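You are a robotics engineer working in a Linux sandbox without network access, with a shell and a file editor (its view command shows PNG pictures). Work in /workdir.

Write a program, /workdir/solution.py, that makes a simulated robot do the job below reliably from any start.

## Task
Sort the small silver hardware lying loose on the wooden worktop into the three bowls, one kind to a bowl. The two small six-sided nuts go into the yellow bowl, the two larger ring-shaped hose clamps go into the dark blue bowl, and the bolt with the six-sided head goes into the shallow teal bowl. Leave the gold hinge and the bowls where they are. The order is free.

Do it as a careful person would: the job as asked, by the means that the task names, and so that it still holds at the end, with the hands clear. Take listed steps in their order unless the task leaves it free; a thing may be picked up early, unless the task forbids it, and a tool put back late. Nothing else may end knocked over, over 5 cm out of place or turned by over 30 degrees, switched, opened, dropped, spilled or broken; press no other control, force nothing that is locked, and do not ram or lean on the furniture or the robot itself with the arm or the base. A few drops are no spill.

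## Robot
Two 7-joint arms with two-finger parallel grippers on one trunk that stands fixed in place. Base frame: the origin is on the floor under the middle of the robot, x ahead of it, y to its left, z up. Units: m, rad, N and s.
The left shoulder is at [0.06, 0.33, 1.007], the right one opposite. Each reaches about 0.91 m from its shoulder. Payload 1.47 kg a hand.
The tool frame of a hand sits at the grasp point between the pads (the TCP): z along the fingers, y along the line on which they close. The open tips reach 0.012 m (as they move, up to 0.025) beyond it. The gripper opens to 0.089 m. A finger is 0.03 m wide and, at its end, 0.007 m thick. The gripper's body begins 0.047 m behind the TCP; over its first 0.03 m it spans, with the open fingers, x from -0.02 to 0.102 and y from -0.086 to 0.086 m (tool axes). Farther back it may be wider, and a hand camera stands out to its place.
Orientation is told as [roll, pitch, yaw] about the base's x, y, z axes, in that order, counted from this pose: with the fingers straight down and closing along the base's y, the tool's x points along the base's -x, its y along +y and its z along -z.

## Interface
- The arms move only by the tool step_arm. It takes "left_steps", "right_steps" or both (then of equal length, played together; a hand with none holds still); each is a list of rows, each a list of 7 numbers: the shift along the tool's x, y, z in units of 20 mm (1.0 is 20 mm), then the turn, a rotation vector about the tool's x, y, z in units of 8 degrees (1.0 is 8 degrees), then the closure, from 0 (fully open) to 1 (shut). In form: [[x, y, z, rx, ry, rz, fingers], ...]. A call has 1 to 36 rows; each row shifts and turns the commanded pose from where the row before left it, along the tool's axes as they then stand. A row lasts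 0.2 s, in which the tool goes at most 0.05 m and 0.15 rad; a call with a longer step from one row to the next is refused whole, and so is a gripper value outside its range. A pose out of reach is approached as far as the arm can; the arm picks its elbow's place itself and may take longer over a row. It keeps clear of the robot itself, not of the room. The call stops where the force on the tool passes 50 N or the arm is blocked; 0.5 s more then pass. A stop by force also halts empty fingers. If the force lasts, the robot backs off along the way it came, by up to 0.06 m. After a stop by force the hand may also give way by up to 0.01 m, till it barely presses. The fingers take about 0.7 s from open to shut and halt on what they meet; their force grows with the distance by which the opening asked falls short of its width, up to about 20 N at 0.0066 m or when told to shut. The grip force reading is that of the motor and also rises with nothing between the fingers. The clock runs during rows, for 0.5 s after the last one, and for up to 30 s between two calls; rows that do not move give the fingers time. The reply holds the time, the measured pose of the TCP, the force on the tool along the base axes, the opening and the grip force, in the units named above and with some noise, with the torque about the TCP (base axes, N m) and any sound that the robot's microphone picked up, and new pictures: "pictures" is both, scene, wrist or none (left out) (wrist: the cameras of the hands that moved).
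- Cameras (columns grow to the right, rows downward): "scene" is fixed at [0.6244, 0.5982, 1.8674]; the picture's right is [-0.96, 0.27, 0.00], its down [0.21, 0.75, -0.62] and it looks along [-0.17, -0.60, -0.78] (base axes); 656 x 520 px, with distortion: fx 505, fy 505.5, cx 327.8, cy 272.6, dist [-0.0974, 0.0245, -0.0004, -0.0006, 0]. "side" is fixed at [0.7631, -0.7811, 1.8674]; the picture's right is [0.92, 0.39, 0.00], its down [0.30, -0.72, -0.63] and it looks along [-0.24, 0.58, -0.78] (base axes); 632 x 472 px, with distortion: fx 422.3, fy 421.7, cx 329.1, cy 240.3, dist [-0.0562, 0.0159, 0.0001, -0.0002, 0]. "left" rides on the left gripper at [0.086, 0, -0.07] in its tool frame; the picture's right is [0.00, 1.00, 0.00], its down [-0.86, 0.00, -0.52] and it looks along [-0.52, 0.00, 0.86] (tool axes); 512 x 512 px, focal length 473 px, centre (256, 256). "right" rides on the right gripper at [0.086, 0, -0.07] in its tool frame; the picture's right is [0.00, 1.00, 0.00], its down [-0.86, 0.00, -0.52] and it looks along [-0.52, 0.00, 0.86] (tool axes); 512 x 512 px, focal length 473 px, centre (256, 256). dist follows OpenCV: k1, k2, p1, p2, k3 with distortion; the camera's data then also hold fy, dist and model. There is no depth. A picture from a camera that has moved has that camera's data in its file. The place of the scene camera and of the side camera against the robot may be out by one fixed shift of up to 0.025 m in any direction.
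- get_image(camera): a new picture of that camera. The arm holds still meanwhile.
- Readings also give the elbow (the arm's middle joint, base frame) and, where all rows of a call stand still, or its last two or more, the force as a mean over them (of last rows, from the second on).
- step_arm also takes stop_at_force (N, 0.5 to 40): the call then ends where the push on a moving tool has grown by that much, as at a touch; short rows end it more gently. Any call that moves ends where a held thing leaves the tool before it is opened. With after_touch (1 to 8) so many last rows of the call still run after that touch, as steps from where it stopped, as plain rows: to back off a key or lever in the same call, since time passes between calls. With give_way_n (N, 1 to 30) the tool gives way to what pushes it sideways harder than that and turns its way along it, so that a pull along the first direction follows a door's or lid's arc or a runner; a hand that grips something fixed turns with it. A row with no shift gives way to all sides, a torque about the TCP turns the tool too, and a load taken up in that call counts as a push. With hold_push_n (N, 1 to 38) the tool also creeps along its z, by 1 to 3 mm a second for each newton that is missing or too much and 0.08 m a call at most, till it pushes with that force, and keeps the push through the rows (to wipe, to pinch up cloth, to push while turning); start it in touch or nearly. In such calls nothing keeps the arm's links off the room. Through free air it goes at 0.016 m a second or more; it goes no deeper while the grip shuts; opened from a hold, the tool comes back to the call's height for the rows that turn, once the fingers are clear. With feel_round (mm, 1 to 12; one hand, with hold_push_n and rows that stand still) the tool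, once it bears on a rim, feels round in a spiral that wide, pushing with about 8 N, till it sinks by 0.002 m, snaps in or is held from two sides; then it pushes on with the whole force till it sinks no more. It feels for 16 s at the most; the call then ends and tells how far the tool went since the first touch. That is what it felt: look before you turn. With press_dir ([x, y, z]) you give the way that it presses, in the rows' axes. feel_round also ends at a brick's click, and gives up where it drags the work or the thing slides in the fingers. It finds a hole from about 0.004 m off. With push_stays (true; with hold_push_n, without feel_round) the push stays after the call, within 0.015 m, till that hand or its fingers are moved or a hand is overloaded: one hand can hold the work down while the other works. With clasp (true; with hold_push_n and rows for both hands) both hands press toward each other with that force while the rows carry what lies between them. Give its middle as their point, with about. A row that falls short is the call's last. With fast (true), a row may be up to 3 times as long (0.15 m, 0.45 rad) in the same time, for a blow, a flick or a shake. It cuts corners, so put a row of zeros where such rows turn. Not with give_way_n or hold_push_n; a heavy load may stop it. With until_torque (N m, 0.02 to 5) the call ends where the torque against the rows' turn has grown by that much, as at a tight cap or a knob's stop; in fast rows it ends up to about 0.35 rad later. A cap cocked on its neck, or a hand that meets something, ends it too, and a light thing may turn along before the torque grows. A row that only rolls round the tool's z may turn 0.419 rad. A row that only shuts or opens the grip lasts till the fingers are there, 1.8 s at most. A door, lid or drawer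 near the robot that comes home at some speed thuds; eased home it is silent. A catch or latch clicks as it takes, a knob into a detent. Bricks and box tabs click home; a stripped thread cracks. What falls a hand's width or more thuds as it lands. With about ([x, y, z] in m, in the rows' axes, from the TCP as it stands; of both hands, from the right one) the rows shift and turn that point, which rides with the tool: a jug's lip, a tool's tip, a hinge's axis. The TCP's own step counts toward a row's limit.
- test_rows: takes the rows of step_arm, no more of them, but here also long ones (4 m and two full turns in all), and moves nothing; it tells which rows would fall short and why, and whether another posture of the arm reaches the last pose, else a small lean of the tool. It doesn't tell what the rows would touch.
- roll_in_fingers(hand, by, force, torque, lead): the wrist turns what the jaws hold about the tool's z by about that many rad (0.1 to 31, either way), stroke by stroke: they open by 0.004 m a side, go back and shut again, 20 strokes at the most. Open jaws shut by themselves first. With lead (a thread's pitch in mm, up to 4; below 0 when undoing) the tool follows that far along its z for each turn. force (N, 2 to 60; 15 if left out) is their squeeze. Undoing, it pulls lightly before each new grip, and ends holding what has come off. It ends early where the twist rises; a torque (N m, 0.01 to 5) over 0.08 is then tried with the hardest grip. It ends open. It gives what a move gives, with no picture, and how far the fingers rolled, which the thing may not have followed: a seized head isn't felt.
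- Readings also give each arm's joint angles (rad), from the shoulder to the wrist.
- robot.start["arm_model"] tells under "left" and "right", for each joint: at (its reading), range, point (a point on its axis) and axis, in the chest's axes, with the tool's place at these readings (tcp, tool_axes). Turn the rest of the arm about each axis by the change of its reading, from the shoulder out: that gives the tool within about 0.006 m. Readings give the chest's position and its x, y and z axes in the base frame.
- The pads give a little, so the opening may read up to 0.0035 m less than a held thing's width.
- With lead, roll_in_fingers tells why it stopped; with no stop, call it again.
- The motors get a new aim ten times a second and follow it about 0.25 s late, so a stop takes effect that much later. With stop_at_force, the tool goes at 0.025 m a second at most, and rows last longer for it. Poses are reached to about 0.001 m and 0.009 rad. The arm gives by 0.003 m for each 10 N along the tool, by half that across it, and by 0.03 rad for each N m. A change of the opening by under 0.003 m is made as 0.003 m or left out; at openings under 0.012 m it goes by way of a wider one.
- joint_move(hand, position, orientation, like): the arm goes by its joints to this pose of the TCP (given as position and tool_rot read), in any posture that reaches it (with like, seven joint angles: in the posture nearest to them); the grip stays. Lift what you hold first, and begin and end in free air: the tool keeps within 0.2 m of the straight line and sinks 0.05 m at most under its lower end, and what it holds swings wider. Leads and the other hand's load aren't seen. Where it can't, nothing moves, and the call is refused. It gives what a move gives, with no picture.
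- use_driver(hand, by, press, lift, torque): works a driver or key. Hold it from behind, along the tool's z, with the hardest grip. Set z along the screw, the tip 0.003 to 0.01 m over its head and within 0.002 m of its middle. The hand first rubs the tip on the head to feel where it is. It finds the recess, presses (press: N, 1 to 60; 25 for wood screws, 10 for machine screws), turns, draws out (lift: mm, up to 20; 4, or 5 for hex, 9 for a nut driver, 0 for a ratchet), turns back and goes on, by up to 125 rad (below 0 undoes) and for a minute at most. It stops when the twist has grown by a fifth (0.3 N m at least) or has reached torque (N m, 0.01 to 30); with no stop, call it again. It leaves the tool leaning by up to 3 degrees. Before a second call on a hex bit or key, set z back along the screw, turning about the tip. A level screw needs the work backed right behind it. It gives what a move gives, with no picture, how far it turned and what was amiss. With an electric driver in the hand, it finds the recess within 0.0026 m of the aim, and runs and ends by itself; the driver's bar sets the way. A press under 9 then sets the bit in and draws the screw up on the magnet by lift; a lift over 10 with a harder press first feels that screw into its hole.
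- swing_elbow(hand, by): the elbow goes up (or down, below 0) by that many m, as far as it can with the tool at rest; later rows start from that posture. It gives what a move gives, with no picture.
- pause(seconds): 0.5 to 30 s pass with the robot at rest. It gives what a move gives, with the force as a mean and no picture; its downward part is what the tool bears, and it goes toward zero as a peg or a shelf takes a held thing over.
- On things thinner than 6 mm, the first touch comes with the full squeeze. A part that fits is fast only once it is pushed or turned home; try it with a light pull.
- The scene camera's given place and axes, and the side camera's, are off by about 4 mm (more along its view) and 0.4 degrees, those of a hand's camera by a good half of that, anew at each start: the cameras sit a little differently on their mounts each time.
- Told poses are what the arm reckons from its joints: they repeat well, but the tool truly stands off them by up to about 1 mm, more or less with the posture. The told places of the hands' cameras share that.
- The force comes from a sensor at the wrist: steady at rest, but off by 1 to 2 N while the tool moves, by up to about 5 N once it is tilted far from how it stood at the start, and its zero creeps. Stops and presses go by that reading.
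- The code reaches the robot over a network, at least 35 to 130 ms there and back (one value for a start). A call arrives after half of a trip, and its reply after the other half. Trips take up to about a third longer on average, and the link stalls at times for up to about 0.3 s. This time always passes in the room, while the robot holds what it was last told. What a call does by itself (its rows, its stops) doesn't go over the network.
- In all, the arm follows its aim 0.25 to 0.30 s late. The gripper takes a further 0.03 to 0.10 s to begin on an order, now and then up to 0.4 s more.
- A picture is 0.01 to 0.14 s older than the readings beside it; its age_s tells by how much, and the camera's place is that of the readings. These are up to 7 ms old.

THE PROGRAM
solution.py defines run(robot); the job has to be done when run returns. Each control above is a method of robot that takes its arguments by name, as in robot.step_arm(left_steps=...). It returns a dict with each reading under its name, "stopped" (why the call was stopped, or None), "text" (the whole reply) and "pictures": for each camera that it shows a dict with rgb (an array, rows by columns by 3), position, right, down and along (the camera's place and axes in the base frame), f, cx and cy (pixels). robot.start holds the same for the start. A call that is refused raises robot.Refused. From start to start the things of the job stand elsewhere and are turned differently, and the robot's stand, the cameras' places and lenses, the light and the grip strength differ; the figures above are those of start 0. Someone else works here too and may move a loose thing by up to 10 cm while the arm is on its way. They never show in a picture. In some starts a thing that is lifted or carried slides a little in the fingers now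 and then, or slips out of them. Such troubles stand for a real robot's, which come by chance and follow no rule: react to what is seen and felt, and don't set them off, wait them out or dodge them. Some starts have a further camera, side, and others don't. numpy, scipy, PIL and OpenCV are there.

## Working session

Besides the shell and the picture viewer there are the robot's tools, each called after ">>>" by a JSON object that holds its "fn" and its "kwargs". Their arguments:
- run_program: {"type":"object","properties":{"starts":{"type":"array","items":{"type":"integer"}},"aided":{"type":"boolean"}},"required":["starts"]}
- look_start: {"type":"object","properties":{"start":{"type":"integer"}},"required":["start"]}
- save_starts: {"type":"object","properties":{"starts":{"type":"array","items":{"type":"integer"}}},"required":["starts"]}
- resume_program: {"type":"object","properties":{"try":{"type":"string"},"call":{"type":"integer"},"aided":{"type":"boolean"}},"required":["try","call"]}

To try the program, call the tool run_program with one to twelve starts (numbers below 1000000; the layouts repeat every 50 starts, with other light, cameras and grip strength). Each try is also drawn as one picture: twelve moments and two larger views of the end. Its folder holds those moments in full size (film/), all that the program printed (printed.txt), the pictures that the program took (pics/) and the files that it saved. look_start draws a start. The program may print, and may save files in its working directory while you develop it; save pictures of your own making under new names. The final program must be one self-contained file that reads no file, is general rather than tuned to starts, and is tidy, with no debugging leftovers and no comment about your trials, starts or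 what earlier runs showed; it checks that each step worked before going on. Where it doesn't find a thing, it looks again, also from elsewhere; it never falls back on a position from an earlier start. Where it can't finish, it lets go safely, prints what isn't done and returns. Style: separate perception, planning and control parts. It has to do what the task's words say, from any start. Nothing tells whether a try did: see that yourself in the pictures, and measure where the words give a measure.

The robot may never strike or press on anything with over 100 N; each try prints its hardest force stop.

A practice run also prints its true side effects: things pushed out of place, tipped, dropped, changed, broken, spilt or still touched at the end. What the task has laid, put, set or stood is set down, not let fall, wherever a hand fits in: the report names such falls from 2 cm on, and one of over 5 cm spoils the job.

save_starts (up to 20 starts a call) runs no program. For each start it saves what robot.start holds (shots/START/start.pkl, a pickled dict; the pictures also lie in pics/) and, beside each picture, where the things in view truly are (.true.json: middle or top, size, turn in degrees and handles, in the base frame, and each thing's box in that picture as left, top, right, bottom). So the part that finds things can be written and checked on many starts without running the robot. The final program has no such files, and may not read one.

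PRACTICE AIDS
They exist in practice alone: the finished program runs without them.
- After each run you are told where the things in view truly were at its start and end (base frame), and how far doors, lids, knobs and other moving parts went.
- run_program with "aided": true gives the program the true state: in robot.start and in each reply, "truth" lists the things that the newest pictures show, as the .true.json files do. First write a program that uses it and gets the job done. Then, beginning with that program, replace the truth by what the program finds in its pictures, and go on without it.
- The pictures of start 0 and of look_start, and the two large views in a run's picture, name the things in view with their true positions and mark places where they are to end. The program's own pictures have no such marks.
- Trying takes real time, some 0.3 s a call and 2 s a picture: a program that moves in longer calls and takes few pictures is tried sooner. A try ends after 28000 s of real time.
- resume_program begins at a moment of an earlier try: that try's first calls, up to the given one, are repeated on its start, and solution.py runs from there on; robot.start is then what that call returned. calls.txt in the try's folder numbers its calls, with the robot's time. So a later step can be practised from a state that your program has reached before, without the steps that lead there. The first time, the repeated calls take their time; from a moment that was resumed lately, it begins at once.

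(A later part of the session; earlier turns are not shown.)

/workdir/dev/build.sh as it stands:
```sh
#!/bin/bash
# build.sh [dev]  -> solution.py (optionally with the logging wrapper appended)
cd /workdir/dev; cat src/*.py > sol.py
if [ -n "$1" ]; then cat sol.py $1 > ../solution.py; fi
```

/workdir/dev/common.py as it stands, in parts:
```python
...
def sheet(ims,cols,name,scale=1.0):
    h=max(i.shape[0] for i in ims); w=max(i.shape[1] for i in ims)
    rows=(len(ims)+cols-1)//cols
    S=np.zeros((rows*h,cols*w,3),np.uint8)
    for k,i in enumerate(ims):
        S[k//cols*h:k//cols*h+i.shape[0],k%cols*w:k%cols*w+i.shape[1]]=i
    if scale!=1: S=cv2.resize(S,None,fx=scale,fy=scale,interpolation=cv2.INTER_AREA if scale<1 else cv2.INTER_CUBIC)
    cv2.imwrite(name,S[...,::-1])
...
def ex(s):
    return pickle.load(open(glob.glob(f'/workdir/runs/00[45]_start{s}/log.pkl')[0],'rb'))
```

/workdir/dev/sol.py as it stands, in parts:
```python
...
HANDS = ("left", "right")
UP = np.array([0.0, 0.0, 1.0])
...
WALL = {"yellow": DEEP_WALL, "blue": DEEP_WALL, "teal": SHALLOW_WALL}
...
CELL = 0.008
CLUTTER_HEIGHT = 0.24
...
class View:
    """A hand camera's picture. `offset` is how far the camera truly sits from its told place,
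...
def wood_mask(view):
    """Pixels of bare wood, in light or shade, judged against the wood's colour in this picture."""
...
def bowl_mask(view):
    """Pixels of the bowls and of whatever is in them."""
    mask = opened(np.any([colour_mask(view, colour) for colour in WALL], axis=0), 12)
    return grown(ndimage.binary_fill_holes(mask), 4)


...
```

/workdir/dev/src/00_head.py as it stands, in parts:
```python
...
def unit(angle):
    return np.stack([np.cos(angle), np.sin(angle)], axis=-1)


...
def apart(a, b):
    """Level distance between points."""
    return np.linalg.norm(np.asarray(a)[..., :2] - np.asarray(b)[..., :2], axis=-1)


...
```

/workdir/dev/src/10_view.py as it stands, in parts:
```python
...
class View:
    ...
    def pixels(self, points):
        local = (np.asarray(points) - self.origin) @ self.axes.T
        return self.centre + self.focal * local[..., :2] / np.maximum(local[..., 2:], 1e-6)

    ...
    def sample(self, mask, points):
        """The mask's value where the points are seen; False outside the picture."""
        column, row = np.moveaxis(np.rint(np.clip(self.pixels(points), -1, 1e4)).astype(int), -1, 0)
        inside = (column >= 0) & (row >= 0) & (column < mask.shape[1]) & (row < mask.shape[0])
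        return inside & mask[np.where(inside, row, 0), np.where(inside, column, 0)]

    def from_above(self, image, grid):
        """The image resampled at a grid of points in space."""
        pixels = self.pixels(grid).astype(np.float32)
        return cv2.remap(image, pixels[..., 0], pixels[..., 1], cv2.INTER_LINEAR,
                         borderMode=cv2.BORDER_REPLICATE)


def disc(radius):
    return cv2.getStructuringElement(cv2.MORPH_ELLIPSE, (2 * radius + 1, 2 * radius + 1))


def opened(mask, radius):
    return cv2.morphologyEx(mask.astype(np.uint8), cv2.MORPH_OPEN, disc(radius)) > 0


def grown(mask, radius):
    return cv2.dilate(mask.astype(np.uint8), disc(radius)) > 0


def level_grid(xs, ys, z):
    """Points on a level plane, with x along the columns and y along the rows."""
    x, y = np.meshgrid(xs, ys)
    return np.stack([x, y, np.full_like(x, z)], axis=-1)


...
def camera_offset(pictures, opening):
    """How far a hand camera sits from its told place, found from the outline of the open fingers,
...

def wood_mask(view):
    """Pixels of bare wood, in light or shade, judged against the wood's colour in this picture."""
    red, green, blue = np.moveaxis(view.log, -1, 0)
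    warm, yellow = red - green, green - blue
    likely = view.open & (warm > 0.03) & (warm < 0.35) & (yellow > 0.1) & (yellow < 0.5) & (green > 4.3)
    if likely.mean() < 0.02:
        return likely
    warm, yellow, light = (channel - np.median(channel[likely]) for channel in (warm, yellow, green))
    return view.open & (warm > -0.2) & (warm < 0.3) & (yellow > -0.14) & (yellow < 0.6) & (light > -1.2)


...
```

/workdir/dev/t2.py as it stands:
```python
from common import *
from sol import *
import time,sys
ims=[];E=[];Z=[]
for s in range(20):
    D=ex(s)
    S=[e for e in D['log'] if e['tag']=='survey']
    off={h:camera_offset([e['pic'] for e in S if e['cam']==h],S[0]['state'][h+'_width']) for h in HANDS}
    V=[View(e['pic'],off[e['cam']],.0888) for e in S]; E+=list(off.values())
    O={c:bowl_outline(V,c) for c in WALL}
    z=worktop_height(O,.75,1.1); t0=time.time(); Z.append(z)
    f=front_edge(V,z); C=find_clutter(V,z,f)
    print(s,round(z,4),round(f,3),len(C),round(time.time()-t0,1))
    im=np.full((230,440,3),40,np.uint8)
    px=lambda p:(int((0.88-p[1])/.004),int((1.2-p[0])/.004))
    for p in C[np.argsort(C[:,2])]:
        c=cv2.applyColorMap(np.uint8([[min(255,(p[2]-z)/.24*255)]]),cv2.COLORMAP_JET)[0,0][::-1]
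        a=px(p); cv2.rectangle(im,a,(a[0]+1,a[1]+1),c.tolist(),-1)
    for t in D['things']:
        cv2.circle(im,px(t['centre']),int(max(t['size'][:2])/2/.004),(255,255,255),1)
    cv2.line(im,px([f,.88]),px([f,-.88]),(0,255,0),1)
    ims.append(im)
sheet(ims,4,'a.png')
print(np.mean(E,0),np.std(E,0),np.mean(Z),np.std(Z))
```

```bash
kill -- -$(cat /tmp/bash_jobs.1000/ff3e899d1f5c/pid); cd /workdir/dev; sed 's/range(20)/range(1)/' t2.py > t2p.py; timeout 200 python -m cProfile -s tottime t2p.py | head -25
```

```text
0 0.9384 0.375 14631 1.0
[ 0.0002 -0.0004  0.0027] [0.0002 0.0014 0.0036] 0.9383640627752797 0.0
         710175 function calls (691554 primitive calls) in 31.367 seconds

   Ordered by: internal time

   ncalls  tottime  percall  cumtime  percall filename:lineno(function)
    14631   28.165    0.002   28.165    0.002 {applyColorMap}
     1453    0.469    0.000    0.469    0.000 {method 'reduce' of 'numpy.ufunc' objects}
       40    0.388    0.010    0.388    0.010 sol.py:184(hand_pixels)
       16    0.281    0.018    0.281    0.018 {built-in method scipy.ndimage._nd_image.geometric_transform}
       96    0.262    0.003    0.262    0.003 {morphologyEx}
       60    0.256    0.004    0.256    0.004 {built-in method scipy.ndimage._nd_image.binary_erosion2}
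       60    0.138    0.002    0.138    0.002 {built-in method scipy.ndimage._nd_image.binary_erosion}
       48    0.093    0.002    0.093    0.002 {GaussianBlur}
      108    0.090    0.001    0.095    0.001 sol.py:225(colour_mask)
    91/88    0.086    0.001    0.090    0.001 {built-in method _imp.create_dynamic}
        1    0.076    0.076   31.367   31.367 t2p.py:1(<module>)
       72    0.058    0.001    0.058    0.001 {method 'partition' of 'numpy.ndarray' objects}
     1002    0.049    0.000    0.049    0.000 {method 'read' of '_io.BufferedReader' objects}
      505    0.046    0.000    0.046    0.000 {built-in method marshal.loads}
       24    0.040    0.002    0.143    0.006 sol.py:303(wood_mask)
      588    0.040    0.000    0.107    0.000 sol.py:57(apart)
      396    0.035    0.000    0.035    0.000 sol.py:141(pixels)
     2935    0.034    0.000    0.034    0.000 {built-in method numpy.asarray}
```

```bash
cd /workdir/dev; sed -i 's/c=cv2.applyColorMap.*/c=LUT[int(min(255,(p[2]-z)\/.24*255))]/; s/^ims=\[\];E=\[\];Z=\[\]/ims=[];E=[];Z=[];LUT=cv2.applyColorMap(np.arange(256,dtype=np.uint8)[None],cv2.COLORMAP_JET)[0,:,::-1]/' t2.py; timeout 300 python t2.py
```

```text
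0 0.9384 0.375 14631 1.3
1 0.9399 0.375 19018 1.1
2 0.9395 0.375 17016 1.1
3 0.9401 0.375 13601 1.0
4 0.9397 0.375 12365 1.1
5 0.9403 0.375 12670 1.1
6 0.9397 0.365 16199 1.0
7 0.9389 0.295 25832 1.1
8 0.9383 0.375 17282 1.0
9 0.9414 0.375 17017 1.0
10 0.9404 0.375 12802 1.1
11 0.9405 0.375 18483 1.0
12 0.9391 0.36 8579 1.0
13 0.9408 0.375 13686 1.1
14 0.9397 0.375 12277 1.0
15 0.9393 0.375 13883 1.0
16 0.9396 0.355 16974 1.0
17 0.9396 0.43 7721 1.0
18 0.941 0.35 16036 1.0
19 0.9386 0.375 13228 1.1
[-7.50e-05  3.10e-04  5.85e-04] [0.00164966 0.00134607 0.00278366] 0.9397337402114699 0.0008332097530221103
```

View /workdir/dev/a.png

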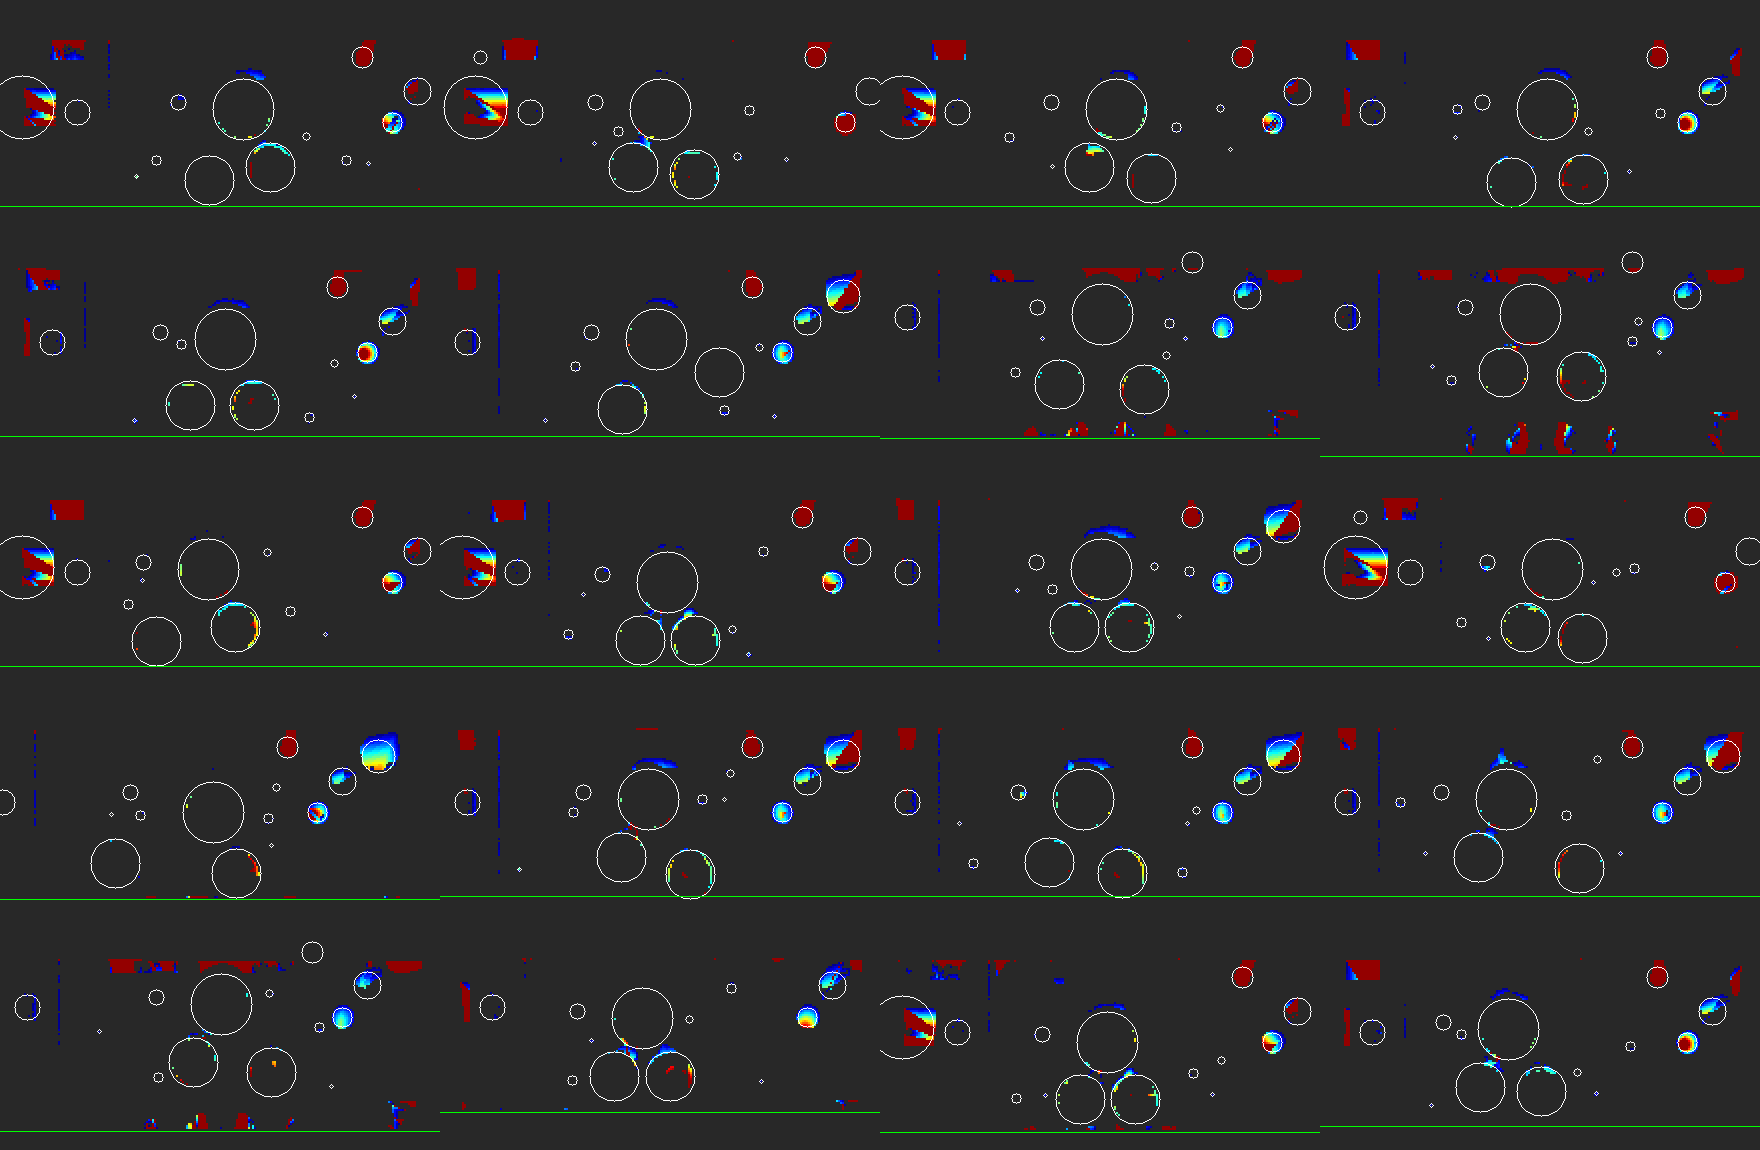

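```bash
cd /workdir/dev; cat > v3.py <<'E'
from common import *
from sol import *
ims=[]
for s,ks in ((7,(1,3,9)),(17,(2,3,9)),(6,(1,10,8)),(14,(1,6,9))):
    D=ex(s)
    S=[e for e in D['log'] if e['tag']=='survey']
    for k in ks:
        v=View(S[k]['pic'],np.zeros(3),.0888); im=v.rgb.copy(); m=wood_mask(v); o=im.copy(); o[m]=(0,255,0); o[bowl_mask(v)]=(255,0,255)
        ims+=[im,o]
sheet(ims,6,'a.png',.55)
E
python v3.py
```

```text
(no output)
```

View /workdir/dev/a.png

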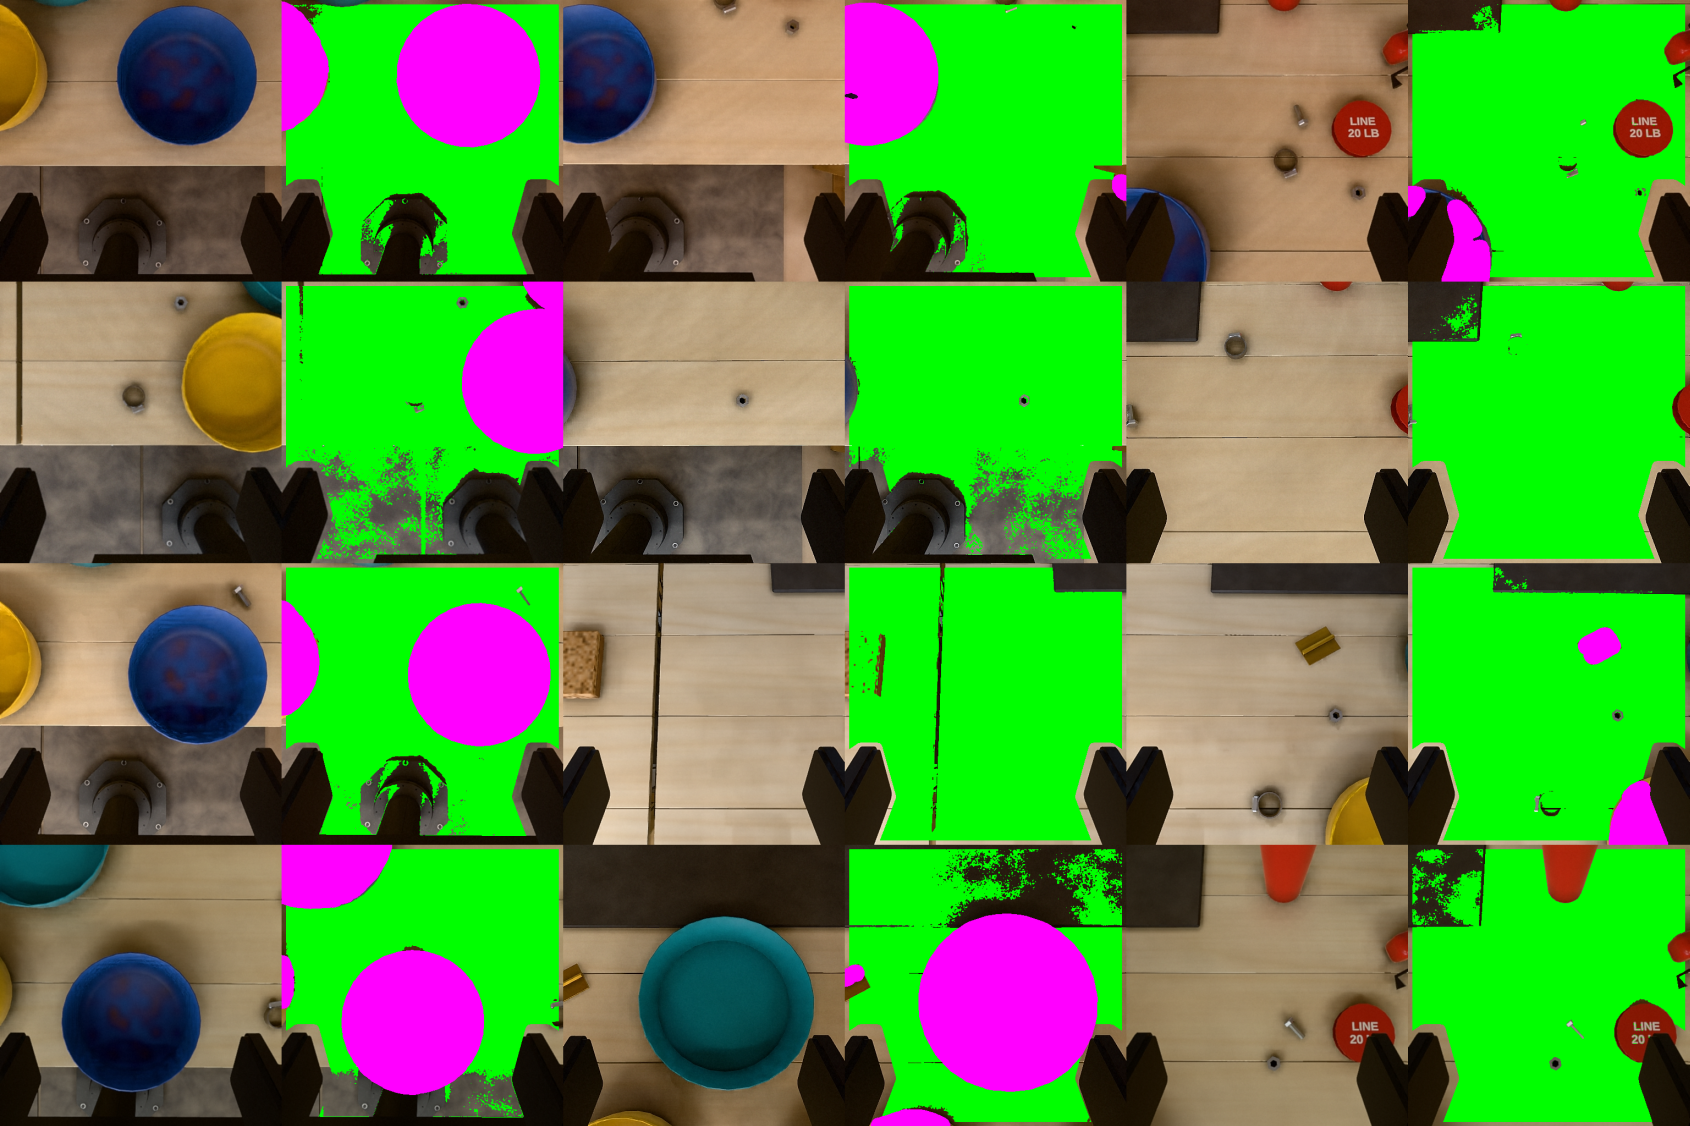

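```bash
cd /workdir/dev; python - <<'E'
p='src/10_view.py'; s=open(p).read()
s=s[:s.index('\n\ndef wood_mask')]
s+='''

def wall_points(colour, centre, table):
    """Points all over the outer wall of a bowl."""
    radii, heights = np.transpose(WALL[colour])
    ring = unit(np.linspace(0, 2 * np.pi, 90, endpoint=False))
    return np.vstack([np.column_stack([centre + np.interp(h, heights, radii) * ring, np.full(90, table + h)])
                      for h in np.linspace(0, heights[-1], 9)])


def wood_mask(view, shade):
    """Pixels of bare wood, judged against the wood's colour in this picture. `shade` is how much
    darker they may be, as the logarithm of a ratio."""
    red, green, blue = np.moveaxis(view.log, -1, 0)
    warm, yellow = red - green, green - blue
    likely = view.open & (warm > 0.03) & (warm < 0.35) & (yellow > 0.1) & (yellow < 0.5) & (green > 4.6)
    if likely.mean() < 0.02:
        return likely
    warm, yellow, light = (channel - np.median(channel[likely]) for channel in (warm, yellow, green))
    return view.open & (warm > -0.3) & (warm < 0.3) & (yellow > -0.14) & (yellow < 0.6) & (light > -shade)


def front_edge(views, table):
    """The x at which the worktop begins: the line with bright wood behind it and none before."""
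    xs = np.arange(0.15, 0.8, 0.004)
    grid = level_grid(xs, np.arange(-0.6, 0.6, 0.004), table)
    steps = 0
    for view in views:
        wood, seen = view.sample(wood_mask(view, 0.3), grid), view.sample(view.open, grid)
        steps += (seen[:, 4:] & seen[:, :-4]) * (wood[:, 4:].astype(int) - wood[:, :-4])
    return xs[2 + np.argmax(ndimage.uniform_filter1d(steps.sum(axis=0), 3))]


def find_clutter(views, table, front, bowls):
    """Points that fill whatever stands on the worktop besides the bowls: the columns that begin
    on something other than wood, up to where any picture sees the worktop through them."""
    flat, foreign = [], []
    for view in views:
        dark = (view.rgb.max(axis=2) < 95) & (np.ptp(view.log, axis=2) < 0.7)
        wood = cv2.morphologyEx(wood_mask(view, 1.0).astype(np.uint8), cv2.MORPH_CLOSE, disc(2)) > 0
        mat = grown(opened(dark & view.open, 25), 6)
        bowl = np.any([view.silhouette(wall_points(c, at, table)) for c, at in bowls.items()], axis=0)
        flat.append(opened(wood | mat, 3))
        foreign.append(opened(view.open & ~wood & ~dark & ~grown(bowl, 8), 2))

    def in_any(masks, points):
        return np.any([view.sample(mask, points) for view, mask in zip(views, masks)], axis=0)

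    grid = level_grid(np.arange(front + 0.015, 1.2, CELL), np.arange(-0.85, 0.85, CELL), table + CELL / 2)
    columns = grid[in_any(foreign, grid)]
    for colour, centre in bowls.items():
        columns = columns[apart(columns, centre) > WALL[colour][-1][0] + 0.015]
    points = []
    for _ in range(int(CLUTTER_HEIGHT / CELL)):
        columns = columns[~in_any(flat, columns) & in_any(foreign, columns)]
        points.append(columns)
        columns = columns + CELL * UP
    return np.vstack(points)
'''
s=s.replace('''    def from_above(self''','''    def silhouette(self, points):
        """The pixels that a convex thing with these points covers."""
        mask = np.zeros(self.rgb.shape[:2], np.uint8)
        points = points[(points - self.origin) @ self.axes[2] > 0.02]
        if len(points):
            cv2.fillConvexPoly(mask, cv2.convexHull(self.pixels(points).astype(np.int32)), 1)
        return mask > 0

    def from_above(self''')
open(p,'w').write(s)
E
./build.sh; sed -i 's/f=front_edge(V,z); C=find_clutter(V,z,f)/f=front_edge(V,z); C=find_clutter(V,z,f,{c:fit_bowl(O[c],c,z) for c in O})/' t2.py; timeout 300 python t2.py | cut -d' ' -f1,3 | tr '\n' ';'
```

```text
0 0.378;1 0.382;2 0.378;3 0.378;4 0.378;5 0.382;6 0.478;7 0.478;8 0.378;9 0.382;10 0.382;11 0.378;12 0.378;13 0.382;14 0.382;15 0.378;16 0.478;17 0.478;18 0.378;19 0.378;[-7.50e-05 3.10e-04;
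```

View /workdir/dev/a.png

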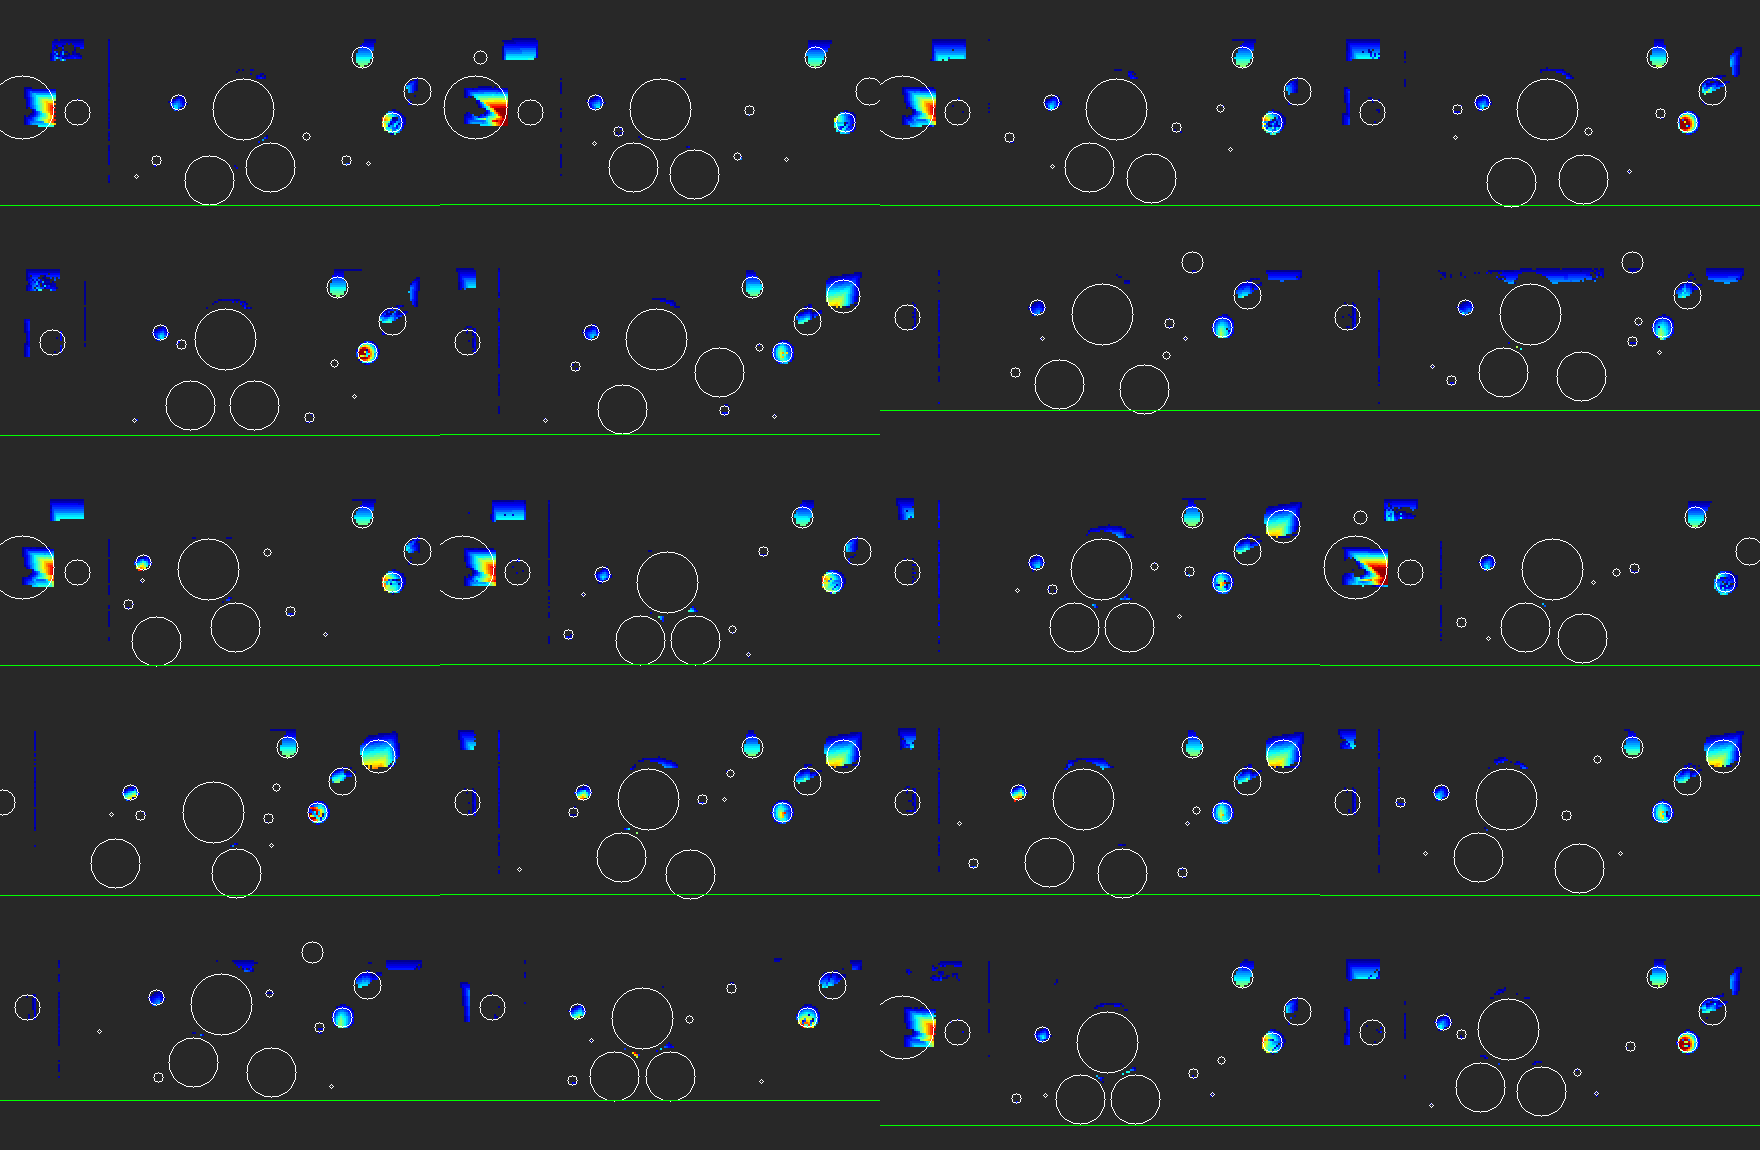

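```bash
cd /workdir/dev; python - <<'E'
p='src/10_view.py'; s=open(p).read()
s=s.replace('''    columns = grid[in_any(foreign, grid)]
    for colour, centre in bowls.items():
        columns = columns[apart(columns, centre) > WALL[colour][-1][0] + 0.015]
    points = []
''','''    taken = in_any(foreign, grid) & ~in_any(flat, grid)
    for colour, centre in bowls.items():
        taken &= apart(grid, centre) > WALL[colour][-1][0] + 0.015
    columns, points = grid[taken & grown(opened(taken, 2), 4)], []
''')
open(p,'w').write(s)
E
cat > src/20_parts.py <<'E'


# =====================================================================================
# Perception: parts
# =====================================================================================

def polygon(radius, corners):
    return radius * unit((np.arange(corners) + 0.5) * 2 * np.pi / corners)


def strip(start, end, half_width):
    return np.array([[start, -half_width], [end, -half_width], [end, half_width], [start, half_width]])


@dataclass(eq=False)
class Shape:
    """A kind of part in one of the ways it can lie, as seen from above."""
    kind: str
    height: float
    outline_height: float
    solids: tuple
    holes: tuple
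    period: float       # the turn after which it looks the same


SHAPES = (
    Shape("nut", 0.011, 0.011, (polygon(0.011, 6),), (polygon(0.006, 6),), np.pi / 3),
    Shape("clamp", 0.012, 0.012, (polygon(0.0177, 32), strip(0.017, 0.026, 0.0105)), (polygon(0.0152, 32),), 2 * np.pi),
    Shape("bolt", 0.017, 0.011, (strip(-0.0195, -0.0115, 0.0088), strip(-0.012, 0.0195, 0.005)), (), 2 * np.pi),
)

GRAIN = 0.0006          # the size of a pixel where parts are matched
TEMPLATE_RADIUS = 56


def edge_field(image, blur, floor):
    """Per pixel, the direction of the edge there as a doubled angle, so that its sign does not
    count; the vector's length tends to 1 for edges steeper than `floor`."""
    soft = np.atleast_3d(cv2.GaussianBlur(image, (0, 0), blur))
    dy, dx = np.gradient(soft, axis=(0, 1))
    along, across = (dx * dx - dy * dy).mean(axis=2), (2 * dx * dy).mean(axis=2)
    return np.dstack([along, across]) / ((dx * dx + dy * dy).mean(axis=2) + floor ** 2)[..., None]


@lru_cache(maxsize=None)
def template(shape, degrees):
    """Weights for the features (grey, edge, edge, dark) of a part turned by so many degrees."""
    size, fine = 2 * TEMPLATE_RADIUS + 1, 4
    turn = np.array([unit(np.radians(degrees)), unit(np.radians(degrees + 90))])

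    def drawn(outlines):
        canvas = np.zeros((size * fine, size * fine), np.float32)
        for outline in outlines:
            cv2.fillPoly(canvas, [np.rint(outline @ turn / GRAIN * fine + (size * fine - 1) / 2).astype(np.int32)], 1.0)
        return cv2.resize(canvas, (size, size), interpolation=cv2.INTER_AREA)

    whole, hole = drawn(shape.solids), drawn(shape.holes)
    metal = whole - hole
    around = (grown(whole > 0.5, 10) & ~grown(whole > 0.5, 3)).astype(np.float32)
    edges = edge_field(metal, 0.8, 0.25)
    edges /= np.linalg.norm(edges, axis=2).sum()
    return np.dstack([metal / metal.sum() - around / around.sum(), edges,
                      whole / whole.sum() - around / around.sum()]).astype(np.float32)


def features(view, centre, z, reach):
    """The picture around a point, seen from above on the plane z: how grey each pixel is against
    the ground, its edges, and how much darker it is."""
    steps = np.arange(-TEMPLATE_RADIUS - reach, TEMPLATE_RADIUS + reach + 1) * GRAIN
    patch = view.from_above(view.log, level_grid(centre[0] + steps, centre[1] + steps, z))
    light = patch.mean(axis=2)
    tint = patch - light[..., None]
    ground = np.median(tint.reshape(-1, 3), axis=0)
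    grey = np.clip(2.5 * (1.0 - tint @ ground / (ground @ ground + 1e-4)), 0.0, 1.0)
    coarse = max(1.0, np.linalg.norm(view.origin - [*centre[:2], z]) / view.focal / GRAIN)
    edges = edge_field(patch, 0.6, 0.03 / coarse)
    dark = np.clip(np.abs(np.median(light) - light) * 2, 0.0, 1.0)
    return np.dstack([grey, edges, dark]).astype(np.float32)
E
./build.sh; cat > t3.py <<'E'
from common import *
from sol import *
import sol,time,sys
KIND={'hex nut':'nut','hose clamp':'clamp','hex bolt':'bolt'}
def true_parts(things):
    out=[]
    for t in things:
        if t['name'] in KIND:
            c=np.array(t['centre'][:2]); y=np.radians(t['yaw'])
            if t['name']=='hose clamp': c=c-.0045*unit(y)
            out.append((KIND[t['name']],c,y))
    return out
def views(s):
    D=ex(s); S=[e for e in D['log'] if e['tag']=='survey']
    off={h:camera_offset([e['pic'] for e in S if e['cam']==h],S[0]['state'][h+'_width']) for h in HANDS}
    return D,[(e['tag'],View(e['pic'],off[e['cam']],e['state'][e['cam']+'_width'])) for e in D['log']]
if __name__=='__main__':
    ims=[]
    for s in (7,12,14,17):
        D,V=views(s)
        for k,c,y in true_parts(D['things'])[:5]:
            sh=[x for x in SHAPES if x.kind==k][0]
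            for tag in ('survey','close'):
                vs=[v for t,v in V if t==tag and v.sample(v.open,np.array([*c,.95]))]
                v=min(vs,key=lambda v:np.linalg.norm(v.pixels([*c,.95])-256))
                F=features(v,c,.94+sh.outline_height,0)
                st=np.arange(-56,57)*GRAIN
                im=v.from_above(v.rgb,level_grid(c[0]+st,c[1]+st,.94+sh.outline_height))
                T=template(sh,int(np.degrees(y)))
                g=lambda a:np.dstack([np.clip(a*255,0,255).astype(np.uint8)]*3)
                e=g(np.hypot(F[...,1],F[...,2])); e[np.hypot(T[...,1],T[...,2])>.6*np.hypot(T[...,1],T[...,2]).max(),1:]//=3
                ims+=[im,g(F[...,0]),e,g(F[...,3])]
    sheet(ims,16,'a.png')
E
python t3.py
```

```text
(no output)
```

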